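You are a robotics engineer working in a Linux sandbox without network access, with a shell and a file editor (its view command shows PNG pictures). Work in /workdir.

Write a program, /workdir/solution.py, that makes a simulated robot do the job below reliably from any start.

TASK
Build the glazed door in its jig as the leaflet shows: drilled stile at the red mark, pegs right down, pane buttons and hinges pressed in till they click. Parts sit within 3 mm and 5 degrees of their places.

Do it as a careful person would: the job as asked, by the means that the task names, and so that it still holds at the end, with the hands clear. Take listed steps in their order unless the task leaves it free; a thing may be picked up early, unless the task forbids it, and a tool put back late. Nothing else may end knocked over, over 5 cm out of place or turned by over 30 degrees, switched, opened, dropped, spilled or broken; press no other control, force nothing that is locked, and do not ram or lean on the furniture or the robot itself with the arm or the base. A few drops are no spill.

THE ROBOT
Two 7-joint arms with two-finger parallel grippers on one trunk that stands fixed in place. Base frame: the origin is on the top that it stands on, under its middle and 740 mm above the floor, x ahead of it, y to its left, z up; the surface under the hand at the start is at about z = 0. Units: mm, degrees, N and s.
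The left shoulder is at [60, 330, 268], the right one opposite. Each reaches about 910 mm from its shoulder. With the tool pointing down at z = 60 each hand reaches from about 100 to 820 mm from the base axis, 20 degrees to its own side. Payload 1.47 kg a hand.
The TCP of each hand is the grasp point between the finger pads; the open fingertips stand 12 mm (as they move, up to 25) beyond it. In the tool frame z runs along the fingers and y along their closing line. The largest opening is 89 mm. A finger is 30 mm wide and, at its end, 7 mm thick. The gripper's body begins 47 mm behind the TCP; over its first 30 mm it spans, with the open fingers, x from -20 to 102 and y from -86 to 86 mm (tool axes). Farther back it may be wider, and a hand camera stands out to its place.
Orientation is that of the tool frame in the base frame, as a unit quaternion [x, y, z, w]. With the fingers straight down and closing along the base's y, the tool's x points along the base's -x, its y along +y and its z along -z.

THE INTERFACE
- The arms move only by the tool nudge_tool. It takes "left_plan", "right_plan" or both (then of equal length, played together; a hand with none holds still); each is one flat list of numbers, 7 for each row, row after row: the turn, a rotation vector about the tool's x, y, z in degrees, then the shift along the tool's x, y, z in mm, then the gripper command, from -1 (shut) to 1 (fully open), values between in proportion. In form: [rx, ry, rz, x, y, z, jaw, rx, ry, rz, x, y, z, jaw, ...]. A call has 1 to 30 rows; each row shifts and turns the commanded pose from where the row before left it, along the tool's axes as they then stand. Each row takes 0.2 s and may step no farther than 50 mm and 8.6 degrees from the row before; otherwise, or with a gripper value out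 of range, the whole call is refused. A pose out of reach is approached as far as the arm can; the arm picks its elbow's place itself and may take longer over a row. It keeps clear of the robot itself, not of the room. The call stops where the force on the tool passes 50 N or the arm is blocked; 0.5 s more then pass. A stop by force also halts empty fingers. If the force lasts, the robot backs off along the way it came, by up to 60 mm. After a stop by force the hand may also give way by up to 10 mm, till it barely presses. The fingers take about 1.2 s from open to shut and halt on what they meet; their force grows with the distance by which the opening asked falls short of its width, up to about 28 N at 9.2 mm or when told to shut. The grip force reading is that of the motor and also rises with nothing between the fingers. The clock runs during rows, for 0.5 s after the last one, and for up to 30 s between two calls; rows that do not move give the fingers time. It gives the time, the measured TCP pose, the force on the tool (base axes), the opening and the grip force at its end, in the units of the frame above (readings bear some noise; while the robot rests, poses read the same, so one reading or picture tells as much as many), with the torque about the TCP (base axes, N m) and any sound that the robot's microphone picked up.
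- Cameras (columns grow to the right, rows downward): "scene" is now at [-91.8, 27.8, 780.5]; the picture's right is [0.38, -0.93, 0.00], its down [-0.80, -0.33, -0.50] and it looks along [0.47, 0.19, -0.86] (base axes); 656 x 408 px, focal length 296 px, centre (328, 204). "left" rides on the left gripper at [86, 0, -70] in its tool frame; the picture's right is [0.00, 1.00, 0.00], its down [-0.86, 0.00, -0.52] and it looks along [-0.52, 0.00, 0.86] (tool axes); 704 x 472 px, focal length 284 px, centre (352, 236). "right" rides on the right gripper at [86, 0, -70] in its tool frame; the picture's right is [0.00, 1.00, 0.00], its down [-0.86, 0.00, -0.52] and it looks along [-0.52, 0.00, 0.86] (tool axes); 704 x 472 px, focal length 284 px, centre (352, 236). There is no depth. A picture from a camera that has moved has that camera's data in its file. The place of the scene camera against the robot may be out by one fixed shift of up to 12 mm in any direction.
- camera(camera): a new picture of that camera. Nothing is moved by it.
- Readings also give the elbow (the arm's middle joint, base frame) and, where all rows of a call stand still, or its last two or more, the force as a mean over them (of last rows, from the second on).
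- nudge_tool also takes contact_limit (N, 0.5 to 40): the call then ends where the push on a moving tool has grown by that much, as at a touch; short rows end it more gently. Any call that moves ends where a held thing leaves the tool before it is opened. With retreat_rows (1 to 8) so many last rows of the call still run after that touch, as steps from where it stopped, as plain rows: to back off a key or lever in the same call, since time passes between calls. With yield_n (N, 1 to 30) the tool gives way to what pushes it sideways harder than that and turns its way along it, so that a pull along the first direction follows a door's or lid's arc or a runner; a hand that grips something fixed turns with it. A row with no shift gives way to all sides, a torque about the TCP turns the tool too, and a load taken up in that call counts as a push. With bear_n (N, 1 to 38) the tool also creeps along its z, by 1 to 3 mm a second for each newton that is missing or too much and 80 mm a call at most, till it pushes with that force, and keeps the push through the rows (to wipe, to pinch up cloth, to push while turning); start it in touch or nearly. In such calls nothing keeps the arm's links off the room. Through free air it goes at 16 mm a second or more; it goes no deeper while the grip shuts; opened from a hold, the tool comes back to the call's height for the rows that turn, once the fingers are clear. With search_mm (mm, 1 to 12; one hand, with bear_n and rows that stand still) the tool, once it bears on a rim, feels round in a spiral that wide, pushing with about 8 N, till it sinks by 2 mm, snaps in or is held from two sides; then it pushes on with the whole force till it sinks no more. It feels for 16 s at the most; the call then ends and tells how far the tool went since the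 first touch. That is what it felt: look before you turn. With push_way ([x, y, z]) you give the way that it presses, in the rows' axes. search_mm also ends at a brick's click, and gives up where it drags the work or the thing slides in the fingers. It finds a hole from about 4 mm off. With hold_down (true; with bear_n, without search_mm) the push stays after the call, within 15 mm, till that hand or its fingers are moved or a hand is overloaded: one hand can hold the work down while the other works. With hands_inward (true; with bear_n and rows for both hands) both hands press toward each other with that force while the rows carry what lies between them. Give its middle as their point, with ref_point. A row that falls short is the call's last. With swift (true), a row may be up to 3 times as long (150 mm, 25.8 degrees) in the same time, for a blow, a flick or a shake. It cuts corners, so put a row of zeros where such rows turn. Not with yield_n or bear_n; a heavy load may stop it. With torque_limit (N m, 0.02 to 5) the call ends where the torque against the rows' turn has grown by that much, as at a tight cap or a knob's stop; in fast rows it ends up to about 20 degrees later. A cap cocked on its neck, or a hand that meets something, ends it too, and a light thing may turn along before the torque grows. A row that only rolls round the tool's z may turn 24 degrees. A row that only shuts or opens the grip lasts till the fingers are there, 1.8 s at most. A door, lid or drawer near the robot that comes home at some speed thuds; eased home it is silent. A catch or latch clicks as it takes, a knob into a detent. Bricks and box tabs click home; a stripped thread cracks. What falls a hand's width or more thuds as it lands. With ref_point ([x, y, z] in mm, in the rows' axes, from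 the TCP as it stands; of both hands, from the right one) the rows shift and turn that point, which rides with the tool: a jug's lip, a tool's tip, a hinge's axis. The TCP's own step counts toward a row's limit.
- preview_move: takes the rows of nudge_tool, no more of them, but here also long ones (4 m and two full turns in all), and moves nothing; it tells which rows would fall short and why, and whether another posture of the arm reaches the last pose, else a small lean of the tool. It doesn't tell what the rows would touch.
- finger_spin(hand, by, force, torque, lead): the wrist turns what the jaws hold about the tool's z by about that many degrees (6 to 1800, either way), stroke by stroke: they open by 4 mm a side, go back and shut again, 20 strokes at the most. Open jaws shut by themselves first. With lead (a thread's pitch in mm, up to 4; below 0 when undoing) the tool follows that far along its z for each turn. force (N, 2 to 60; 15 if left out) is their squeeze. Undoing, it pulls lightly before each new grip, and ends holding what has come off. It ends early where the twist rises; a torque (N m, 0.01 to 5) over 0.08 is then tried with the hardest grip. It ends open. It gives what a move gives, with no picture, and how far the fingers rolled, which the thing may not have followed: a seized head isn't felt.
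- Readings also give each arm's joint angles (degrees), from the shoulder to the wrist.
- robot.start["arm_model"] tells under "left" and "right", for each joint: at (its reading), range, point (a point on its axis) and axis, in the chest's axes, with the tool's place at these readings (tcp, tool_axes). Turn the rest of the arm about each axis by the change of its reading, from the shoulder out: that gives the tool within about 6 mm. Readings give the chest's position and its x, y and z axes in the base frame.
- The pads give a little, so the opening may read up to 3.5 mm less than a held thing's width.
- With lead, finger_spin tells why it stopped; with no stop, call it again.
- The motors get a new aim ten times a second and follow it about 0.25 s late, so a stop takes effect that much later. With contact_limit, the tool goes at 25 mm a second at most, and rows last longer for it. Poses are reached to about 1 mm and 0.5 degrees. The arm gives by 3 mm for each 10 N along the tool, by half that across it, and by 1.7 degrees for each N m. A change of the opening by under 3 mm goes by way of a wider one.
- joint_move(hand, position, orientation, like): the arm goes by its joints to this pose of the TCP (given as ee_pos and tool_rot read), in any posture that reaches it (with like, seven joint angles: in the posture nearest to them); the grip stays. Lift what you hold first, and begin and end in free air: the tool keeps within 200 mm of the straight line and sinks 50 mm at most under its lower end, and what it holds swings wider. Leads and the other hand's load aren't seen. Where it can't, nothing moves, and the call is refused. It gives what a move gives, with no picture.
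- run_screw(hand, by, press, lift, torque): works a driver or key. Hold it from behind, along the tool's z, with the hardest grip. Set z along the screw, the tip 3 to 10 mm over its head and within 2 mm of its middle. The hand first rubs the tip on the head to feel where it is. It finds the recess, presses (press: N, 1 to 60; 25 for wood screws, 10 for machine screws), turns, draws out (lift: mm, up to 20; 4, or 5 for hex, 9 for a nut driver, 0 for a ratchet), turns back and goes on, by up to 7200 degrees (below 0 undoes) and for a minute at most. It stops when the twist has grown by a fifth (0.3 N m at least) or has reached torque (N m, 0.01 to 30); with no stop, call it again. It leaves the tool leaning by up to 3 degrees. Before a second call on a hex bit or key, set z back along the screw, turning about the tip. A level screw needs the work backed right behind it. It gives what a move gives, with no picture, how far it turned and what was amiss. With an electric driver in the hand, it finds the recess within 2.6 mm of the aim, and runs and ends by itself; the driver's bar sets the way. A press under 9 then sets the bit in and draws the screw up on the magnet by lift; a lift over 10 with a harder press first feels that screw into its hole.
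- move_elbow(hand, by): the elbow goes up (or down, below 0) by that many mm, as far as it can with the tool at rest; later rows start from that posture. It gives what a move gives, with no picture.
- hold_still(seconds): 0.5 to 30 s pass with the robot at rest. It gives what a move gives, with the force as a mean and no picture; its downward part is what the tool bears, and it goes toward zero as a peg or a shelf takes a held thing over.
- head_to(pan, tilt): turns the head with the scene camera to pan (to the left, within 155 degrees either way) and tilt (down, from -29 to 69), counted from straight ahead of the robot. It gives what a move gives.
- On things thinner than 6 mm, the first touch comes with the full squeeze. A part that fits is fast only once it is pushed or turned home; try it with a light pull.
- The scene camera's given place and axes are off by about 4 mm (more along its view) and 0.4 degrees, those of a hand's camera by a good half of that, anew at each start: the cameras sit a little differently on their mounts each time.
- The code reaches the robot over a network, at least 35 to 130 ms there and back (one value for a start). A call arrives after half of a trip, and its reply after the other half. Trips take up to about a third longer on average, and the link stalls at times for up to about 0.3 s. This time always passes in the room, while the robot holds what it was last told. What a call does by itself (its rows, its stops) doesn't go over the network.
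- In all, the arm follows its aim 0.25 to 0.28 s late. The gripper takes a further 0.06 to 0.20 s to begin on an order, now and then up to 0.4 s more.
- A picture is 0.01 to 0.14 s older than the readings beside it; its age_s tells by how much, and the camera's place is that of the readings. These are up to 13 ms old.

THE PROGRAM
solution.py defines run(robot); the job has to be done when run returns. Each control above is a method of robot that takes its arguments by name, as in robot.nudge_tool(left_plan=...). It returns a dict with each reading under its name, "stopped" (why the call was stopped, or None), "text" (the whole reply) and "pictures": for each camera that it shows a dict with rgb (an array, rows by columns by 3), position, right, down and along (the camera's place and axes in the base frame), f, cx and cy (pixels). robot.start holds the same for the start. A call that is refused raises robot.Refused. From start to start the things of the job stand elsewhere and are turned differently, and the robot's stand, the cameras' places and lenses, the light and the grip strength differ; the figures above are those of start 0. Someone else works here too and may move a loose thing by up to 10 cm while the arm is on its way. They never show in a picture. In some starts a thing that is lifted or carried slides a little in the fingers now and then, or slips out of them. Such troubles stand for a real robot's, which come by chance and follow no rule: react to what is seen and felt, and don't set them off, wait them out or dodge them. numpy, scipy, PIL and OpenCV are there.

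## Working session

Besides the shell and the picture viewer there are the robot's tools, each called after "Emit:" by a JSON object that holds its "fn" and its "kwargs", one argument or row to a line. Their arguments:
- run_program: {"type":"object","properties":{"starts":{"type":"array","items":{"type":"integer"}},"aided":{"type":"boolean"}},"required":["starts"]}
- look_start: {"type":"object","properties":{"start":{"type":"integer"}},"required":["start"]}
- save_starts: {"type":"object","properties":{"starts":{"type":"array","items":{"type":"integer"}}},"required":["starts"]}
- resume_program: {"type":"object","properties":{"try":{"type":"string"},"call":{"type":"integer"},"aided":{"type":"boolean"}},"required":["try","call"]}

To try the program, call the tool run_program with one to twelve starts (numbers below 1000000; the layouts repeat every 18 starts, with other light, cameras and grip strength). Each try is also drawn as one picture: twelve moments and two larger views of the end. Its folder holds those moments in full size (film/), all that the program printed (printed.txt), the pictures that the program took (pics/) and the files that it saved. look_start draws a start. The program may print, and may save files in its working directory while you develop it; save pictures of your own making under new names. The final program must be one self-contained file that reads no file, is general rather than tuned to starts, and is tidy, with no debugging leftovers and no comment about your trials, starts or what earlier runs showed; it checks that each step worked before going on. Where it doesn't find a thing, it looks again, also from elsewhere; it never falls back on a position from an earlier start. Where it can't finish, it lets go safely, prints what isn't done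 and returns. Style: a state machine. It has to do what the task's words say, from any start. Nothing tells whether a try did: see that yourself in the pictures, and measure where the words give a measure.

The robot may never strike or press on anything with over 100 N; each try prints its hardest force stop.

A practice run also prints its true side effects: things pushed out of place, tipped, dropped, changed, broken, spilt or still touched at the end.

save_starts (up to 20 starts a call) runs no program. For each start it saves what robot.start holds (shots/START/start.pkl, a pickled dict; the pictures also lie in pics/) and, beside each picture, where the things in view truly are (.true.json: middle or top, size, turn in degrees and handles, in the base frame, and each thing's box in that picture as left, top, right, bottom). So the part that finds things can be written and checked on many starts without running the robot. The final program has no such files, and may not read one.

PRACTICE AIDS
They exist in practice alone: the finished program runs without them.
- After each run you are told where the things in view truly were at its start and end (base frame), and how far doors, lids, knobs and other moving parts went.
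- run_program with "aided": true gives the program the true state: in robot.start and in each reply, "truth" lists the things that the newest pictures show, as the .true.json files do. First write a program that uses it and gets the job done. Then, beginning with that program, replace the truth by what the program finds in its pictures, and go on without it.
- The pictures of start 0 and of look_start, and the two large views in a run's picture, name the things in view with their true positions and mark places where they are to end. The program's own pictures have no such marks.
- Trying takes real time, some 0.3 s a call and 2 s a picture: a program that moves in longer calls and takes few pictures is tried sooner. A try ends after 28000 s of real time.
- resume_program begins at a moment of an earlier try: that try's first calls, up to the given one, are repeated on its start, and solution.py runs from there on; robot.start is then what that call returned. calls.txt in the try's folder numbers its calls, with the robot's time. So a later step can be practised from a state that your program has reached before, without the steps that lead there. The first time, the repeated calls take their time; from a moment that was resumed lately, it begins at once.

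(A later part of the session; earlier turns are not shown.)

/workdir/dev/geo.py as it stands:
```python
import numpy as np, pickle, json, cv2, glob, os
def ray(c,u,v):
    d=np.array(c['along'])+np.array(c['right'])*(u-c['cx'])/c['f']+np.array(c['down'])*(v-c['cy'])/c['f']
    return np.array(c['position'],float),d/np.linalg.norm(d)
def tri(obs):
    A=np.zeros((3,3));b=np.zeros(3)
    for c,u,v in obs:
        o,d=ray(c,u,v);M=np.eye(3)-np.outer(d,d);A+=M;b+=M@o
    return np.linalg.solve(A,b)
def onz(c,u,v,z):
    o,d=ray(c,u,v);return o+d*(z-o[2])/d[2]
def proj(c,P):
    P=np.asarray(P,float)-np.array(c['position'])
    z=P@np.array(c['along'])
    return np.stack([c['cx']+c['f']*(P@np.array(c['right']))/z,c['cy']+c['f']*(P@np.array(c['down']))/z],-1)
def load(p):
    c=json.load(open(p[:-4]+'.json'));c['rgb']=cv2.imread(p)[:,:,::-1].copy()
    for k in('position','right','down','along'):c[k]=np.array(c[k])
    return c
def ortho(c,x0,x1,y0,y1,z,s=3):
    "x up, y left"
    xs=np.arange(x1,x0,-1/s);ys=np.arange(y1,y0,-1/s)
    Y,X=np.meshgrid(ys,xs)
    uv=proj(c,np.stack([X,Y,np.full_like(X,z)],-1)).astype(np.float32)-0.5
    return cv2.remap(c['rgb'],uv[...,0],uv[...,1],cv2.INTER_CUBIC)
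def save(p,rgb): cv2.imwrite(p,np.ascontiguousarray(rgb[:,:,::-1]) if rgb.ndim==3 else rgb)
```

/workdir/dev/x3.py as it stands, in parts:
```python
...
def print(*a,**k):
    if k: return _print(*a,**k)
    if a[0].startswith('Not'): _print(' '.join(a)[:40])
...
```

Emit:
{"fn": "run_program", "kwargs": {
  "starts": [114,115,116,117,118,119,120,121,122,123,124,125]
}}

```text
start 114: the program ran to its end; ended at 924 s after 746 calls; force stops 0; side effects: none; picture: runs/049_start114/film.png
truly, at the start (base frame, mm): drilled hinge stile middle [274.0, 333.0, 9.0], turned 0.0 degrees; plain stile middle [355.0, 396.0, 9.0], turned 0.0 degrees; door rail middle [352.0, 464.0, 9.0], turned -1.0 degrees; door rail middle [290.0, 558.0, 9.0], turned 1.0 degrees; long glazing bar middle [412.0, -251.0, 9.0], turned 94.0 degrees; short glazing bar middle [556.0, -181.0, 9.0], turned 48.0 degrees; corner peg middle [490.0, 257.0, 21.0], turned -90.0 degrees; frosted pane middle [245.0, -146.0, 16.0], turned -98.0 degrees; corner peg middle [490.0, 215.0, 21.0], turned -90.0 degrees; frosted pane middle [241.0, -271.0, 16.0], turned -90.0 degrees; corner peg middle [490.0, 173.0, 21.0], turned -90.0 degrees; frosted pane middle [329.0, -139.0, 16.0], turned -90.0 degrees; corner peg middle [490.0, 131.0, 21.0], turned -90.0 degrees; frosted pane middle [312.0, -271.0, 16.0], turned -87.0 degrees; pane button middle [490.0, 89.0, 17.0], turned -90.0 degrees; pane button middle [490.0, 47.0, 17.0], turned -90.0 degrees
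truly, at the end (base frame, mm): drilled hinge stile middle [407.0, 110.0, 21.0], turned -90.0 degrees; plain stile middle [253.0, 110.0, 21.0], turned 90.0 degrees; door rail middle [330.0, 227.0, 21.0], turned 0.0 degrees; door rail middle [330.0, -7.0, 21.0], turned -180.0 degrees; long glazing bar middle [330.0, 110.0, 21.0], turned 90.0 degrees; short glazing bar middle [330.0, 110.0, 21.0], turned 180.0 degrees; corner peg middle [250.0, -10.0, 29.0], turned 57.0 degrees; frosted pane middle [362.0, 58.0, 27.0], turned -90.0 degrees; corner peg middle [410.0, 230.0, 29.0], turned -57.0 degrees; frosted pane middle [299.0, 57.0, 27.0], turned -90.0 degrees; corner peg middle [250.0, 230.0, 29.0], turned -79.0 degrees; frosted pane middle [361.0, 162.0, 27.0], turned -90.0 degrees; corner peg middle [410.0, -10.0, 29.0], turned -102.0 degrees; frosted pane middle [297.0, 163.0, 27.0], turned -90.0 degrees; pane button middle [362.0, 217.0, 33.0], turned -45.0 degrees; pane button middle [298.0, 217.0, 33.0], turned -44.0 degrees
carry: the left arm was stopped on its way: stopped in row 11 (left hand): the held thing left the tool; the commanded pose is now the measured one
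carry: the left arm was stopped on its way: stopped in row 11 (left hand): the held thing left the tool; the commanded pose is now the measured one

start 115: the program ran to its end; ended at 1267 s after 747 calls; force stops 0; side effects: none; picture: runs/049_start115/film.png
truly, at the start (base frame, mm): drilled hinge stile middle [378.0, -159.0, 9.0], turned 45.0 degrees; plain stile middle [318.0, -97.0, 9.0], turned 47.0 degrees; door rail middle [100.0, -91.0, 9.0], turned -149.0 degrees; door rail middle [243.0, -444.0, 9.0], turned 143.0 degrees; long glazing bar middle [784.0, -482.0, 9.0], turned -56.0 degrees; short glazing bar middle [908.0, -353.0, 9.0], turned -178.0 degrees; corner peg middle [518.0, -108.0, 21.0], turned -45.0 degrees; frosted pane middle [623.0, -570.0, 16.0], turned -41.0 degrees; corner peg middle [548.0, -138.0, 21.0], turned -45.0 degrees; frosted pane middle [715.0, -659.0, 16.0], turned -44.0 degrees; corner peg middle [578.0, -168.0, 21.0], turned -45.0 degrees; frosted pane middle [679.0, -514.0, 16.0], turned -53.0 degrees; corner peg middle [607.0, -197.0, 21.0], turned -45.0 degrees; frosted pane middle [782.0, -602.0, 16.0], turned -51.0 degrees; pane button middle [621.0, -247.0, 10.0], turned -110.0 degrees; pane button middle [667.0, -257.0, 17.0], turned -45.0 degrees
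truly, at the end (base frame, mm): drilled hinge stile middle [564.0, -271.0, 21.0], turned -45.0 degrees; plain stile middle [454.0, -380.0, 21.0], turned 135.0 degrees; door rail middle [592.0, -408.0, 21.0], turned -135.0 degrees; door rail middle [426.0, -243.0, 21.0], turned 45.0 degrees; long glazing bar middle [509.0, -325.0, 21.0], turned -45.0 degrees; short glazing bar middle [509.0, -325.0, 21.0], turned 45.0 degrees; frosted pane middle [495.0, -267.0, 27.0], turned -45.0 degrees; frosted pane middle [450.0, -311.0, 27.0], turned -45.0 degrees; frosted pane middle [570.0, -339.0, 27.0], turned -45.0 degrees; frosted pane middle [524.0, -384.0, 27.0], turned -45.0 degrees; pane button middle [562.0, -424.0, 33.0], turned -136.0 degrees; pane button middle [456.0, -227.0, 33.0], turned 15.0 degrees; pane button middle [608.0, -379.0, 33.0], turned -30.0 degrees; pane button middle [410.0, -272.0, 33.0], turned 30.0 degrees; cup hinge middle [612.0, -310.0, 49.0], turned -45.0 degrees; cup hinge middle [525.0, -222.0, 49.0], turned -45.0 degrees
pick: the drilled stile isn't where it was
carry: the drilled stile isn't in the fingers as it should be
carry: the rail isn't in the fingers as it should be
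carry: the short bar isn't in the fingers as it should be
carry: the short bar isn't in the fingers as it should be
carry: the right arm was stopped on its way: stopped in row 11 (right hand): the held thing left the tool; the commanded pose is now the measured one
carry: the right arm was stopped on its way: stopped in row 11 (right hand): the held thing left the tool; the commanded pose is now the measured one
carry: the right arm was stopped on its way: stopped in row 11 (right hand): the held thing left the tool; the commanded pose is now the measured one
carry: the right arm was stopped on its way: stopped in row 3 (right hand): the held thing left the tool; the commanded pose is now the measured one
carry: the right arm was stopped on its way: stopped in row 20 (right hand): the held thing left the tool; the commanded pose is now the measured one
carry: the right arm was stopped on its way: stopped in row 10 (right hand): the held thing left the tool; the commanded pose is now the measured one

start 116: the program ran to its end; ended at 821 s after 647 calls; force stops 0; side effects: none; picture: runs/049_start116/film.png
truly, at the start (base frame, mm): drilled hinge stile middle [307.0, 320.0, 9.0], turned -2.0 degrees; plain stile middle [270.0, 390.0, 9.0], turned 178.0 degrees; door rail middle [328.0, 463.0, 9.0], turned 2.0 degrees; door rail middle [331.0, 571.0, 9.0], turned 171.0 degrees; long glazing bar middle [456.0, -236.0, 9.0], turned -91.0 degrees; short glazing bar middle [540.0, -211.0, 9.0], turned -128.0 degrees; corner peg middle [490.0, 257.0, 21.0], turned -90.0 degrees; frosted pane middle [241.0, -139.0, 16.0], turned -90.0 degrees; corner peg middle [490.0, 215.0, 21.0], turned -90.0 degrees; frosted pane middle [240.0, -267.0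, 16.0], turned -87.0 degrees; corner peg middle [490.0, 173.0, 21.0], turned -90.0 degrees; frosted pane middle [329.0, -139.0, 16.0], turned -90.0 degrees; corner peg middle [490.0, 131.0, 21.0], turned -90.0 degrees; frosted pane middle [329.0, -271.0, 16.0], turned -90.0 degrees; pane button middle [490.0, 89.0, 17.0], turned -90.0 degrees; pane button middle [490.0, 47.0, 17.0], turned -90.0 degrees
truly, at the end (base frame, mm): drilled hinge stile middle [407.0, 110.0, 21.0], turned -90.0 degrees; plain stile middle [253.0, 110.0, 21.0], turned 90.0 degrees; door rail middle [330.0, 227.0, 21.0], turned 0.0 degrees; door rail middle [330.0, -7.0, 21.0], turned 180.0 degrees; long glazing bar middle [330.0, 110.0, 21.0], turned -90.0 degrees; short glazing bar middle [330.0, 110.0, 21.0], turned 180.0 degrees; corner peg middle [250.0, 230.0, 29.0], turned -57.0 degrees; frosted pane middle [362.0, 57.0, 27.0], turned -90.0 degrees; corner peg middle [410.0, 230.0, 29.0], turned -146.0 degrees; frosted pane middle [299.0, 162.0, 27.0], turned -91.0 degrees; corner peg middle [250.0, -10.0, 29.0], turned -101.0 degrees; frosted pane middle [362.0, 163.0, 27.0], turned -90.0 degrees; corner peg middle [410.0, -10.0, 29.0], turned -94.0 degrees; frosted pane middle [298.0, 59.0, 27.0], turned -90.0 degrees; pane button middle [362.0, 217.0, 33.0], turned -76.0 degrees; pane button middle [298.0, 217.0, 33.0], turned -75.0 degrees
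pick: the plain stile isn't where it was
insert: can't make out the plain stile in the fingers

start 117: the program ran to its end; ended at 890 s after 707 calls; force stops 0; side effects: none; picture: runs/049_start117/film.png
truly, at the start (base frame, mm): drilled hinge stile middle [305.0, 270.0, 9.0], turned 0.0 degrees; plain stile middle [293.0, 339.0, 9.0], turned 2.0 degrees; door rail middle [326.0, 445.0, 9.0], turned 3.0 degrees; door rail middle [274.0, 616.0, 9.0], turned 138.0 degrees; long glazing bar middle [458.0, -287.0, 9.0], turned 122.0 degrees; short glazing bar middle [354.0, -278.0, 9.0], turned 91.0 degrees; corner peg middle [440.0, 207.0, 21.0], turned -90.0 degrees; frosted pane middle [187.0, -182.0, 16.0], turned -89.0 degrees; corner peg middle [440.0, 165.0, 21.0], turned -90.0 degrees; frosted pane middle [202.0, -316.0, 16.0], turned -88.0 degrees; corner peg middle [440.0, 123.0, 21.0], turned -90.0 degrees; frosted pane middle [266.0, -184.0, 16.0], turned -95.0 degrees; corner peg middle [440.0, 81.0, 21.0], turned -90.0 degrees; frosted pane middle [279.0, -321.0, 16.0], turned -90.0 degrees; pane button middle [440.0, 39.0, 17.0], turned -90.0 degrees; pane button middle [440.0, -3.0, 17.0], turned -90.0 degrees
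truly, at the end (base frame, mm): drilled hinge stile middle [357.0, 61.0, 21.0], turned -90.0 degrees; plain stile middle [202.0, 61.0, 21.0], turned 90.0 degrees; door rail middle [280.0, 178.0, 21.0], turned 0.0 degrees; door rail middle [280.0, -57.0, 21.0], turned 180.0 degrees; long glazing bar middle [280.0, 60.0, 21.0], turned -90.0 degrees; short glazing bar middle [280.0, 60.0, 21.0], turned -180.0 degrees; corner peg middle [200.0, 180.0, 29.0], turned -101.0 degrees; frosted pane middle [313.0, 7.0, 27.0], turned -90.0 degrees; corner peg middle [360.0, 180.0, 29.0], turned -55.0 degrees; frosted pane middle [247.0, 112.0, 27.0], turned 90.0 degrees; corner peg middle [200.0, -60.0, 29.0], turned -101.0 degrees; frosted pane middle [313.0, 113.0, 27.0], turned -90.0 degrees; corner peg middle [360.0, -60.0, 29.0], turned -101.0 degrees; frosted pane middle [247.0, 7.0, 27.0], turned -90.0 degrees; pane button middle [312.0, 168.0, 33.0], turned -45.0 degrees; pane button middle [248.0, 168.0, 33.0], turned -75.0 degrees

start 118: the program ran to its end; ended at 905 s after 686 calls; force stops 0; side effects: none; picture: runs/049_start118/film.png
truly, at the start (base frame, mm): drilled hinge stile middle [318.0, 213.0, 9.0], turned -3.0 degrees; plain stile middle [288.0, 298.0, 9.0], turned 2.0 degrees; door rail middle [319.0, 377.0, 9.0], turned 0.0 degrees; door rail middle [397.0, 541.0, 9.0], turned -108.0 degrees; long glazing bar middle [400.0, -313.0, 9.0], turned -89.0 degrees; short glazing bar middle [532.0, -311.0, 9.0], turned 81.0 degrees; corner peg middle [490.0, 157.0, 21.0], turned -90.0 degrees; frosted pane middle [239.0, -245.0, 16.0], turned -94.0 degrees; corner peg middle [490.0, 115.0, 21.0], turned -90.0 degrees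; frosted pane middle [239.0, -362.0, 16.0], turned -87.0 degrees; corner peg middle [490.0, 73.0, 21.0], turned -90.0 degrees; frosted pane middle [327.0, -244.0, 16.0], turned -96.0 degrees; corner peg middle [490.0, 31.0, 21.0], turned -90.0 degrees; frosted pane middle [327.0, -379.0, 16.0], turned -93.0 degrees; pane button middle [465.0, -11.0, 12.0], turned 85.0 degrees; pane button middle [490.0, -53.0, 17.0], turned -90.0 degrees
truly, at the end (base frame, mm): drilled hinge stile middle [407.0, 10.0, 21.0], turned -90.0 degrees; plain stile middle [253.0, 10.0, 21.0], turned 90.0 degrees; door rail middle [330.0, 127.0, 21.0], turned 0.0 degrees; door rail middle [330.0, -107.0, 21.0], turned -180.0 degrees; long glazing bar middle [330.0, 10.0, 21.0], turned -90.0 degrees; short glazing bar middle [330.0, 10.0, 21.0], turned -180.0 degrees; corner peg middle [250.0, 130.0, 29.0], turned -79.0 degrees; frosted pane middle [362.0, -42.0, 27.0], turned -90.0 degrees; corner peg middle [410.0, 130.0, 29.0], turned -101.0 degrees; frosted pane middle [298.0, 62.0, 27.0], turned 90.0 degrees; corner peg middle [250.0, -110.0, 29.0], turned -101.0 degrees; frosted pane middle [362.0, 63.0, 27.0], turned -90.0 degrees; corner peg middle [410.0, -110.0, 29.0], turned -101.0 degrees; frosted pane middle [298.0, -41.0, 27.0], turned -90.0 degrees; pane button middle [298.0, -97.0, 33.0], turned -12.0 degrees; pane button middle [362.0, 117.0, 33.0], turned -44.0 degrees

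start 119: the program ran to its end; ended at 849 s after 651 calls; force stops 0; side effects: none; picture: runs/049_start119/film.png
truly, at the start (base frame, mm): drilled hinge stile middle [288.0, 282.0, 9.0], turned 180.0 degrees; plain stile middle [295.0, 353.0, 9.0], turned 3.0 degrees; door rail middle [292.0, 428.0, 9.0], turned 1.0 degrees; door rail middle [162.0, 512.0, 9.0], turned 12.0 degrees; long glazing bar middle [354.0, -267.0, 9.0], turned -85.0 degrees; short glazing bar middle [458.0, -283.0, 9.0], turned 128.0 degrees; corner peg middle [440.0, 207.0, 21.0], turned -90.0 degrees; frosted pane middle [202.0, -194.0, 16.0], turned -93.0 degrees; corner peg middle [440.0, 165.0, 21.0], turned -90.0 degrees; frosted pane middle [197.0, -318.0, 16.0], turned -87.0 degrees; corner peg middle [440.0, 123.0, 21.0], turned -90.0 degrees; frosted pane middle [279.0, -189.0, 16.0], turned -90.0 degrees; corner peg middle [440.0, 81.0, 21.0], turned -90.0 degrees; frosted pane middle [281.0, -320.0, 16.0], turned -90.0 degrees; pane button middle [440.0, 39.0, 17.0], turned -90.0 degrees; pane button middle [440.0, -3.0, 17.0], turned -90.0 degrees
truly, at the end (base frame, mm): drilled hinge stile middle [357.0, 60.0, 21.0], turned -90.0 degrees; plain stile middle [203.0, 60.0, 21.0], turned 90.0 degrees; door rail middle [280.0, 177.0, 21.0], turned 0.0 degrees; door rail middle [280.0, -57.0, 21.0], turned 180.0 degrees; long glazing bar middle [280.0, 60.0, 21.0], turned -90.0 degrees; short glazing bar middle [280.0, 60.0, 21.0], turned -180.0 degrees; corner peg middle [200.0, 180.0, 29.0], turned -103.0 degrees; frosted pane middle [312.0, 7.0, 27.0], turned -90.0 degrees; corner peg middle [360.0, 180.0, 29.0], turned -79.0 degrees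; frosted pane middle [247.0, 7.0, 27.0], turned 90.0 degrees; corner peg middle [200.0, -60.0, 29.0], turned -101.0 degrees; frosted pane middle [312.0, 112.0, 27.0], turned -90.0 degrees; corner peg middle [360.0, -60.0, 29.0], turned -124.0 degrees; frosted pane middle [248.0, 112.0, 27.0], turned -90.0 degrees; pane button middle [312.0, 167.0, 33.0], turned -45.0 degrees; pane button middle [248.0, 167.0, 33.0], turned -75.0 degrees

start 120: the program ran to its end; ended at 876 s after 725 calls; force stops 0; side effects: none; picture: runs/049_start120/film.png
truly, at the start (base frame, mm): drilled hinge stile middle [186.0, 224.0, 9.0], turned -177.0 degrees; plain stile middle [355.0, 296.0, 9.0], turned 0.0 degrees; door rail middle [592.0, 358.0, 9.0], turned 66.0 degrees; door rail middle [261.0, 440.0, 9.0], turned -21.0 degrees; long glazing bar middle [517.0, -249.0, 9.0], turned 8.0 degrees; short glazing bar middle [500.0, -388.0, 9.0], turned -120.0 degrees; corner peg middle [490.0, 157.0, 21.0], turned -90.0 degrees; frosted pane middle [246.0, -236.0, 16.0], turned -90.0 degrees; corner peg middle [490.0, 115.0, 21.0], turned -90.0 degrees; frosted pane middle [245.0, -379.0, 16.0], turned -88.0 degrees; corner peg middle [490.0, 73.0, 21.0], turned -90.0 degrees; frosted pane middle [332.0, -232.0, 16.0], turned -88.0 degrees; corner peg middle [490.0, 31.0, 21.0], turned -90.0 degrees; frosted pane middle [329.0, -371.0, 16.0], turned -90.0 degrees; pane button middle [490.0, -11.0, 17.0], turned -90.0 degrees; pane button middle [490.0, -53.0, 17.0], turned -90.0 degrees
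truly, at the end (base frame, mm): drilled hinge stile middle [407.0, 10.0, 21.0], turned -90.0 degrees; plain stile middle [253.0, 10.0, 21.0], turned 90.0 degrees; door rail middle [330.0, -107.0, 21.0], turned 180.0 degrees; door rail middle [330.0, 127.0, 21.0], turned 0.0 degrees; long glazing bar middle [330.0, 10.0, 21.0], turned -90.0 degrees; short glazing bar middle [330.0, 10.0, 21.0], turned 0.0 degrees; corner peg middle [250.0, 130.0, 29.0], turned -79.0 degrees; frosted pane middle [362.0, -43.0, 27.0], turned -90.0 degrees; corner peg middle [410.0, 130.0, 29.0], turned -80.0 degrees; frosted pane middle [298.0, -41.0, 27.0], turned -90.0 degrees; corner peg middle [250.0, -109.0, 29.0], turned -80.0 degrees; frosted pane middle [363.0, 62.0, 27.0], turned -90.0 degrees; corner peg middle [410.0, -110.0, 29.0], turned -101.0 degrees; frosted pane middle [298.0, 63.0, 27.0], turned 90.0 degrees; pane button middle [362.0, 117.0, 33.0], turned -61.0 degrees; pane button middle [362.0, -97.0, 33.0], turned -90.0 degrees
carry: the rail isn't in the fingers as it should be
carry: the rail isn't in the fingers as it should be

start 121: the program ran to its end; ended at 863 s after 678 calls; force stops 0; side effects: none; picture: runs/049_start121/film.png
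truly, at the start (base frame, mm): drilled hinge stile middle [337.0, 119.0, 9.0], turned -2.0 degrees; plain stile middle [346.0, 196.0, 9.0], turned -3.0 degrees; door rail middle [331.0, 271.0, 9.0], turned -1.0 degrees; door rail middle [253.0, 377.0, 9.0], turned -1.0 degrees; long glazing bar middle [416.0, -388.0, 9.0], turned -90.0 degrees; short glazing bar middle [101.0, -166.0, 9.0], turned -53.0 degrees; corner peg middle [490.0, 57.0, 21.0], turned -90.0 degrees; frosted pane middle [257.0, -338.0, 16.0], turned -93.0 degrees; corner peg middle [490.0, 15.0, 21.0], turned -90.0 degrees; corner peg middle [490.0, -27.0, 21.0], turned -90.0 degrees; frosted pane middle [329.0, -339.0, 16.0], turned -90.0 degrees; corner peg middle [490.0, -69.0, 21.0], turned -90.0 degrees; frosted pane middle [329.0, -475.0, 16.0], turned -85.0 degrees; pane button middle [490.0, -111.0, 17.0], turned -90.0 degrees; pane button middle [490.0, -153.0, 17.0], turned -90.0 degrees; pane button middle [490.0, -195.0, 17.0], turned -90.0 degrees
truly, at the end (base frame, mm): drilled hinge stile middle [407.0, -89.0, 21.0], turned -90.0 degrees; plain stile middle [253.0, -90.0, 21.0], turned 90.0 degrees; door rail middle [330.0, 27.0, 21.0], turned 0.0 degrees; door rail middle [330.0, -207.0, 21.0], turned 180.0 degrees; long glazing bar middle [330.0, -90.0, 21.0], turned -90.0 degrees; short glazing bar middle [330.0, -90.0, 21.0], turned 0.0 degrees; corner peg middle [250.0, 30.0, 29.0], turned -79.0 degrees; frosted pane middle [363.0, -142.0, 27.0], turned -90.0 degrees; corner peg middle [410.0, 30.0, 29.0], turned -79.0 degrees; frosted pane middle [299.0, -37.0, 27.0], turned 90.0 degrees; corner peg middle [250.0, -210.0, 29.0], turned -124.0 degrees; frosted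 pane middle [363.0, -37.0, 27.0], turned -90.0 degrees; corner peg middle [410.0, -210.0, 29.0], turned -101.0 degrees; frosted pane middle [298.0, -142.0, 27.0], turned -90.0 degrees; pane button middle [362.0, 17.0, 33.0], turned -44.0 degrees; pane button middle [298.0, 17.0, 33.0], turned -88.0 degrees
pick: the rail isn't where it was
carry: the left arm was stopped on its way: stopped in row 14 (left hand): the held thing left the tool; the commanded pose is now the measured one

start 122: the program ran to its end; ended at 773 s after 599 calls; force stops 0; side effects: none; picture: runs/049_start122/film.png
truly, at the start (base frame, mm): drilled hinge stile middle [366.0, -77.0, 9.0], turned -3.0 degrees; plain stile middle [406.0, -6.0, 9.0], turned -1.0 degrees; door rail middle [305.0, 69.0, 9.0], turned -4.0 degrees; door rail middle [236.0, 178.0, 9.0], turned 164.0 degrees; long glazing bar middle [135.0, -632.0, 9.0], turned 92.0 degrees; short glazing bar middle [450.0, -651.0, 9.0], turned -44.0 degrees; corner peg middle [490.0, -143.0, 21.0], turned -90.0 degrees; frosted pane middle [239.0, -539.0, 16.0], turned -93.0 degrees; corner peg middle [490.0, -185.0, 21.0], turned -90.0 degrees; frosted pane middle [241.0, -671.0, 16.0], turned -90.0 degrees; corner peg middle [490.0, -227.0, 21.0], turned -90.0 degrees; frosted pane middle [330.0, -535.0, 16.0], turned -88.0 degrees; corner peg middle [490.0, -269.0, 21.0], turned -90.0 degrees; frosted pane middle [328.0, -668.0, 16.0], turned -94.0 degrees; pane button middle [490.0, -311.0, 17.0], turned -90.0 degrees; pane button middle [490.0, -353.0, 17.0], turned -90.0 degrees
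truly, at the end (base frame, mm): drilled hinge stile middle [408.0, -290.0, 21.0], turned -90.0 degrees; plain stile middle [253.0, -290.0, 21.0], turned 90.0 degrees; door rail middle [331.0, -173.0, 21.0], turned 0.0 degrees; door rail middle [330.0, -407.0, 21.0], turned 180.0 degrees; long glazing bar middle [331.0, -290.0, 21.0], turned -90.0 degrees; short glazing bar middle [330.0, -289.0, 21.0], turned 0.0 degrees; corner peg middle [250.0, -170.0, 29.0], turned -87.0 degrees; frosted pane middle [362.0, -341.0, 27.0], turned -90.0 degrees; corner peg middle [410.0, -170.0, 29.0], turned -114.0 degrees; frosted pane middle [299.0, -341.0, 27.0], turned -90.0 degrees; corner peg middle [250.0, -410.0, 29.0], turned -177.0 degrees; frosted pane middle [362.0, -238.0, 27.0], turned -90.0 degrees; frosted pane middle [299.0, -238.0, 27.0], turned -90.0 degrees; pane button middle [363.0, -183.0, 33.0], turned -44.0 degrees; pane button middle [299.0, -183.0, 33.0], turned -30.0 degrees; pane button middle [362.0, -397.0, 33.0], turned -74.0 degrees

start 123: the program ran to its end; ended at 1015 s after 625 calls; force stops 0; side effects: none; picture: runs/049_start123/film.png
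truly, at the start (base frame, mm): drilled hinge stile middle [271.0, 264.0, 9.0], turned 3.0 degrees; plain stile middle [265.0, 337.0, 9.0], turned 1.0 degrees; door rail middle [298.0, 415.0, 9.0], turned 5.0 degrees; door rail middle [290.0, 571.0, 9.0], turned -40.0 degrees; long glazing bar middle [360.0, -229.0, 9.0], turned -91.0 degrees; short glazing bar middle [497.0, -224.0, 9.0], turned 136.0 degrees; corner peg middle [440.0, 207.0, 21.0], turned -90.0 degrees; frosted pane middle [198.0, -184.0, 16.0], turned -87.0 degrees; corner peg middle [440.0, 165.0, 21.0], turned -90.0 degrees; frosted pane middle [191.0, -321.0, 16.0], turned -90.0 degrees; corner peg middle [440.0, 123.0, 21.0], turned -90.0 degrees; frosted pane middle [279.0, -189.0, 16.0], turned -90.0 degrees; corner peg middle [440.0, 81.0, 21.0], turned -90.0 degrees; frosted pane middle [269.0, -323.0, 16.0], turned -93.0 degrees; pane button middle [440.0, 39.0, 17.0], turned -90.0 degrees; pane button middle [440.0, -3.0, 17.0], turned -90.0 degrees
truly, at the end (base frame, mm): drilled hinge stile middle [357.0, 60.0, 21.0], turned -90.0 degrees; plain stile middle [203.0, 60.0, 21.0], turned 90.0 degrees; door rail middle [280.0, 177.0, 21.0], turned 0.0 degrees; door rail middle [280.0, -57.0, 21.0], turned 180.0 degrees; long glazing bar middle [360.0, -229.0, 9.0], turned -91.0 degrees; short glazing bar middle [497.0, -224.0, 9.0], turned 136.0 degrees; corner peg middle [252.0, -23.0, 16.0], turned -56.0 degrees; frosted pane middle [198.0, -184.0, 16.0], turned -87.0 degrees; corner peg middle [360.0, 180.0, 29.0], turned -56.0 degrees; frosted pane middle [191.0, -321.0, 16.0], turned -90.0 degrees; corner peg middle [199.0, 180.0, 29.0], turned -97.0 degrees; frosted pane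 middle [279.0, -189.0, 16.0], turned -90.0 degrees; corner peg middle [360.0, -60.0, 29.0], turned -113.0 degrees; frosted pane middle [269.0, -323.0, 16.0], turned -93.0 degrees; pane button middle [440.0, 39.0, 17.0], turned -90.0 degrees; pane button middle [440.0, -3.0, 17.0], turned -90.0 degrees
pick: the plain stile isn't where it was
carry: the rail isn't in the fingers as it should be
carry: the right arm was stopped on its way: stopped in row 10 (right hand): the held thing left the tool; the commanded pose is now the measured one
carry: the peg isn't in the fingers as it should be
carry: the peg isn't in the fingers as it should be
carry: the peg isn't in the fingers as it should be
carry: the peg isn't in the fingers as it should be
carry: the left arm was stopped on its way: stopped in row 27 (left hand): the held thing left the tool; the commanded pose is now the measured one
approach: the peg isn't where it was
Not done: peg, long bar, short bar, pane, pane, pane, pane, pane button, pane button, pane button, pane button, hinge, hinge

start 124: the program ran to its end; ended at 1118 s after 830 calls; force stops 0; side effects: none; picture: runs/049_start124/film.png
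truly, at the start (base frame, mm): drilled hinge stile middle [329.0, 225.0, 9.0], turned 0.0 degrees; plain stile middle [404.0, 298.0, 9.0], turned 1.0 degrees; door rail middle [250.0, 376.0, 9.0], turned -5.0 degrees; door rail middle [221.0, 478.0, 9.0], turned 15.0 degrees; long glazing bar middle [397.0, -262.0, 9.0], turned -91.0 degrees; short glazing bar middle [545.0, -289.0, 9.0], turned 146.0 degrees; corner peg middle [490.0, 157.0, 21.0], turned -90.0 degrees; frosted pane middle [241.0, -239.0, 16.0], turned -90.0 degrees; corner peg middle [490.0, 115.0, 21.0], turned -90.0 degrees; frosted pane middle [241.0, -371.0, 16.0], turned -90.0 degrees; corner peg middle [490.0, 73.0, 21.0], turned -90.0 degrees; frosted pane middle [325.0, -242.0, 16.0], turned -87.0 degrees; corner peg middle [490.0, 31.0, 21.0], turned -90.0 degrees; frosted pane middle [332.0, -377.0, 16.0], turned -86.0 degrees; pane button middle [490.0, -11.0, 17.0], turned -90.0 degrees; pane button middle [490.0, -53.0, 17.0], turned -90.0 degrees
truly, at the end (base frame, mm): drilled hinge stile middle [407.0, 10.0, 21.0], turned -90.0 degrees; plain stile middle [253.0, 10.0, 21.0], turned 90.0 degrees; door rail middle [330.0, 128.0, 21.0], turned 0.0 degrees; door rail middle [330.0, -107.0, 21.0], turned 180.0 degrees; long glazing bar middle [330.0, 10.0, 21.0], turned -90.0 degrees; short glazing bar middle [330.0, 10.0, 21.0], turned 180.0 degrees; corner peg middle [250.0, -110.0, 29.0], turned -101.0 degrees; frosted pane middle [363.0, -43.0, 27.0], turned -90.0 degrees; corner peg middle [410.0, 130.0, 29.0], turned -79.0 degrees; frosted pane middle [299.0, 61.0, 27.0], turned 90.0 degrees; corner peg middle [250.0, 130.0, 29.0], turned -56.0 degrees; frosted pane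 middle [363.0, 62.0, 27.0], turned -90.0 degrees; corner peg middle [410.0, -110.0, 29.0], turned -100.0 degrees; frosted pane middle [297.0, -42.0, 27.0], turned -90.0 degrees; pane button middle [362.0, 118.0, 33.0], turned -57.0 degrees; pane button middle [362.0, -97.0, 33.0], turned -105.0 degrees
carry: the left arm was stopped on its way: stopped in row 19 (left hand): the held thing left the tool; the commanded pose is now the measured one
carry: the peg isn't in the fingers as it should be
carry: the right arm was stopped on its way: stopped in row 2 (right hand): the held thing left the tool; the commanded pose is now the measured one
carry: the pane button isn't in the fingers as it should be

start 125: the program ran to its end; ended at 944 s after 711 calls; force stops 0; side effects: none; picture: runs/049_start125/film.png
truly, at the start (base frame, mm): drilled hinge stile middle [268.0, 276.0, 9.0], turned -3.0 degrees; plain stile middle [309.0, 354.0, 9.0], turned -2.0 degrees; door rail middle [265.0, 422.0, 9.0], turned 0.0 degrees; door rail middle [321.0, 600.0, 9.0], turned -128.0 degrees; long glazing bar middle [442.0, -271.0, 9.0], turned -111.0 degrees; short glazing bar middle [97.0, -58.0, 9.0], turned 111.0 degrees; corner peg middle [440.0, 207.0, 21.0], turned -90.0 degrees; frosted pane middle [195.0, -195.0, 16.0], turned -88.0 degrees; corner peg middle [440.0, 165.0, 21.0], turned -90.0 degrees; frosted pane middle [191.0, -321.0, 16.0], turned -90.0 degrees; corner peg middle [440.0, 123.0, 21.0], turned -90.0 degrees; frosted pane middle [272.0, -185.0, 16.0], turned -94.0 degrees; corner peg middle [440.0, 81.0, 21.0], turned -90.0 degrees; frosted pane middle [278.0, -300.0, 15.0], turned -83.0 degrees; pane button middle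 [440.0, 39.0, 17.0], turned -90.0 degrees; pane button middle [440.0, -3.0, 17.0], turned -90.0 degrees
truly, at the end (base frame, mm): drilled hinge stile middle [357.0, 61.0, 21.0], turned -90.0 degrees; plain stile middle [202.0, 60.0, 21.0], turned 90.0 degrees; door rail middle [280.0, 177.0, 21.0], turned 0.0 degrees; door rail middle [280.0, -57.0, 21.0], turned -180.0 degrees; long glazing bar middle [280.0, 60.0, 21.0], turned -90.0 degrees; short glazing bar middle [280.0, 60.0, 21.0], turned -180.0 degrees; corner peg middle [200.0, -60.0, 29.0], turned 170.0 degrees; frosted pane middle [313.0, 7.0, 27.0], turned -90.0 degrees; corner peg middle [360.0, 180.0, 29.0], turned -79.0 degrees; frosted pane middle [248.0, 7.0, 27.0], turned 90.0 degrees; corner peg middle [200.0, 180.0, 29.0], turned -64.0 degrees; frosted pane middle [312.0, 112.0, 27.0], turned -90.0 degrees; corner peg middle [360.0, -60.0, 29.0], turned -126.0 degrees; frosted pane middle [248.0, 111.0, 27.0], turned -90.0 degrees; pane button middle [312.0, 167.0, 33.0], turned -59.0 degrees; pane button middle [248.0, 167.0, 33.0], turned -75.0 degrees
carry: the right arm was stopped on its way: stopped in row 14 (right hand): the held thing left the tool; the commanded pose is now the measured one
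```

```bash
cd /workdir && python3 - <<'E'
import itertools
L=[l.split() for l in open('runs/049_start123/calls.txt')]
s=''.join({'camera':'c','joint_move':'j','nudge_tool':'n','preview_move':'p'}.get(l[3],'?') for l in L)
for i in range(300,len(s),100): print(i+1,s[i:i+100])
E
ls runs/049_start123/pics | grep png | wc -l; ls runs/049_start123/pics | grep png | sort -n | tail -75 | tr '\n' ' ' | sed 's/.png//g; s/_left/l/g; s/_right/r/g'
```

```text
301 pppppppppppppppppppppppjnjjcncnnncnnnjcjcpppppppppppppppppppppppppppppppppppppppppppppnjcncnnncncncn
401 njcnnppppppppppnjjnnnjnncnjcncnnnnnjcjcjjnjnnnjnnnjcjcnjnnnjnnnjcjcnjcncnnnnnjcjcjnjjnnnjnnnjcjjjcnj
501 cncnnnnnjcjcjnjjcncnnnnnjcjcnjnnnjnnnjcjjjcnjcncnnncncncnnnjcjcnjjcncnnncnnnjjcjcjcjjcjjcjcjjcjjcjcj
601 cjcjjcjjcjjcjcjcjnjjcjj
132
281l 283l 286l 291l 303l 306l 308l 312l 314l 316l 319l 330l 366r 368r 372r 378r 380r 428r 430r 435r 437r 439r 444r 466r 470r 472r 479r 481r 495l 497l 509l 511l 515l 517l 524l 526l 540r 544l 548l 550l 557l 559l 565r 567r 574r 576r 588r 592l 596l 598l 602l 604l 606l 611l 613l 618l 620l 624l 630l 632l 634l 637l 640l 642l 646r 649r 651r 653r 655r 658l 661l 664l 666l 668l 673r 
```

```bash
cd /workdir && cmp solution.py final_049.py && wc -l solution.py src/*.py && ls runs/049_start123 && cat runs/049_start123/printed.txt | head -40 && ls runs/049_start123/pics | tail -40 | tr '\n' ' '
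```

```text
  2162 solution.py
   268 src/a_geometry.py
   305 src/b_models.py
   195 src/c_vision.py
   203 src/d_finding.py
   331 src/e_arms.py
   235 src/f_cell.py
   199 src/g_planning.py
   442 src/h_job.py
  4340 total
calls.txt
film
film.png
pics
printed.txt
solution.py
pick: the plain stile isn't where it was
carry: the rail isn't in the fingers as it should be
carry: the right arm was stopped on its way: stopped in row 10 (right hand): the held thing left the tool; the commanded pose is now the measured one
carry: the peg isn't in the fingers as it should be
carry: the peg isn't in the fingers as it should be
carry: the peg isn't in the fingers as it should be
carry: the peg isn't in the fingers as it should be
carry: the left arm was stopped on its way: stopped in row 27 (left hand): the held thing left the tool; the commanded pose is now the measured one
approach: the peg isn't where it was
Not done: peg, long bar, short bar, pane, pane, pane, pane, pane button, pane button, pane button, pane button, hinge, hinge
618_left.json 618_left.png 620_left.json 620_left.png 624_left.json 624_left.png 630_left.json 630_left.png 632_left.json 632_left.png 634_left.json 634_left.png 637_left.json 637_left.png 640_left.json 640_left.png 642_left.json 642_left.png 646_right.json 646_right.png 649_right.json 649_right.png 651_right.json 651_right.png 653_right.json 653_right.png 655_right.json 655_right.png 658_left.json 658_left.png 661_left.json 661_left.png 664_left.json 664_left.png 666_left.json 666_left.png 668_left.json 668_left.png 673_right.json 673_right.png 
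```

```bash
cd /workdir && tail -75 runs/049_start123/calls.txt | cut -c1-170; cat dev/rv.py | head -60
```

```text
549 869.2 s nudge_tool
550 871.0 s nudge_tool
551 873.1 s nudge_tool
552 873.2 s camera
553 876.4 s nudge_tool
554 876.5 s camera
555 878.2 s nudge_tool
556 878.3 s camera
557 880.1 s nudge_tool
558 881.4 s nudge_tool
559 883.4 s nudge_tool
560 884.8 s joint_move
561 884.9 s camera
562 887.1 s joint_move
563 887.2 s camera
564 918.4 s nudge_tool
565 921.9 s joint_move
566 923.9 s joint_move
567 924.0 s camera
568 926.0 s nudge_tool
569 926.1 s camera
570 927.8 s nudge_tool
571 929.3 s nudge_tool
572 931.5 s nudge_tool
573 931.6 s camera
574 937.9 s nudge_tool
575 939.1 s nudge_tool
576 940.8 s nudge_tool
577 942.7 s joint_move
578 945.5 s joint_move
579 945.6 s camera
580 948.1 s joint_move
581 948.2 s camera
582 952.8 s joint_move
583 952.9 s camera
584 954.7 s joint_move
585 956.3 s joint_move
586 956.5 s camera
587 959.0 s joint_move
588 960.8 s joint_move
589 960.9 s camera
590 963.7 s joint_move
591 963.9 s camera
592 966.6 s joint_move
593 970.4 s joint_move
594 970.5 s camera
595 972.6 s joint_move
596 974.1 s joint_move
597 974.2 s camera
598 976.8 s joint_move
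599 976.9 s camera
600 979.0 s joint_move
601 979.1 s camera
602 981.4 s joint_move
603 981.6 s camera
604 985.5 s joint_move
605 988.0 s joint_move
606 988.1 s camera
607 990.8 s joint_move
608 992.1 s joint_move
609 992.2 s camera
610 994.1 s joint_move
611 996.6 s joint_move
612 996.8 s camera
613 998.9 s joint_move
614 999.0 s camera
615 1001.1 s joint_move
616 1001.3 s camera
617 1004.4 s joint_move
618 1005.6 s nudge_tool
619 1008.3 s joint_move
620 1010.0 s joint_move
621 1010.2 s camera
622 1013.0 s joint_move
623 1014.8 s joint_move
import sys,glob,pickle;sys.path.insert(0,'/workdir/src')
import importlib,os
for _f in sorted(glob.glob('/workdir/src/[a-z]_*.py')):
    try: globals().update({k:v for k,v in vars(importlib.import_module(os.path.basename(_f)[:-3])).items() if not k.startswith('__')})
    except Exception as e: print('import',_f,repr(e))
from geo import load,save
np.set_printoptions(suppress=True,precision=2,linewidth=200)
def rundir(r): return sorted(glob.glob(f'/workdir/runs/{r}') or glob.glob(f'/workdir/runs/{r}*'))[0]
def unpickle(p):
    out=[]
    with open(p,'rb') as f:
        while True:
            try: out.append(pickle.load(f))
            except EOFError: return out
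def views(r,only=None):
    d=rundir(r);ps=[p for p in sorted(glob.glob(d+'/pics/*.png'),key=lambda p:int(os.path.basename(p).split('_')[0])) if not os.path.basename(p).startswith('000')];out=[]
    ms=unpickle(d+'/views.pkl');ps=ps[len(ps)-ms[-1]['n']-1:]
    for m in ms:
        if only is not None and m['n'] not in only: continue
        v=View(load(ps[m['n']]),m['tool'],m['mount'],m['opening'],m.get('table'));v.aim=m.get('aim');v.n=m['n'];v.side=m['side'];v.file=ps[m['n']];out.append(v)
    return out
def sheet(ims,cols,p='/workdir/view/v.png'):
    H=max(i.shape[0] for i in ims);W=max(i.shape[1] for i in ims)
    ims=[np.pad(i,((0,H-i.shape[0]),(0,W-i.shape[1]),(0,0))) for i in ims]
    while len(ims)%cols: ims.append(ims[0]*0)
    save(p,np.vstack([np.hstack(ims[i:i+cols]) for i in range(0,len(ims),cols)]))
def overlay(v,things,sc=1,crop=None,label=None,screens=()):
    x0,y0,x1,y1=crop if crop is not None else (0,0,v.rgb.shape[1],v.rgb.shape[0])
    im=cv2.resize(v.rgb[y0:y1,x0:x1],None,fx=sc,fy=sc,interpolation=cv2.INTER_CUBIC if sc>1 else cv2.INTER_AREA)
    for i,(s,p) in enumerate(things):
        t=Trace(v,s,p,screens)
        for u in (v.project(apply(p,t.points))-(x0,y0)+.5)*sc-.5:
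            if 0<=u[0]<im.shape[1]-1 and 0<=u[1]<im.shape[0]-1: im[int(u[1]+.5),int(u[0]+.5)]=[(255,0,0),(0,0,255),(255,0,255),(0,255,255)][i%4]
    if label: cv2.putText(im,label,(2,12),0,0.42,(255,0,0),1)
    return im
def around(v,p,r):
    u=v.project(np.asarray(p,float)).astype(int);u=np.clip(u,r,np.array(v.rgb.shape[1::-1])-r);return (u[0]-r,u[1]-r,u[0]+r,u[1]+r)
import builtins
def P(T): return f'{np.round(T[:3,3],1)} r{np.round(vector_of(T),1)}'
builtins.log=builtins.dbg=lambda *a:None;builtins.P=P
```

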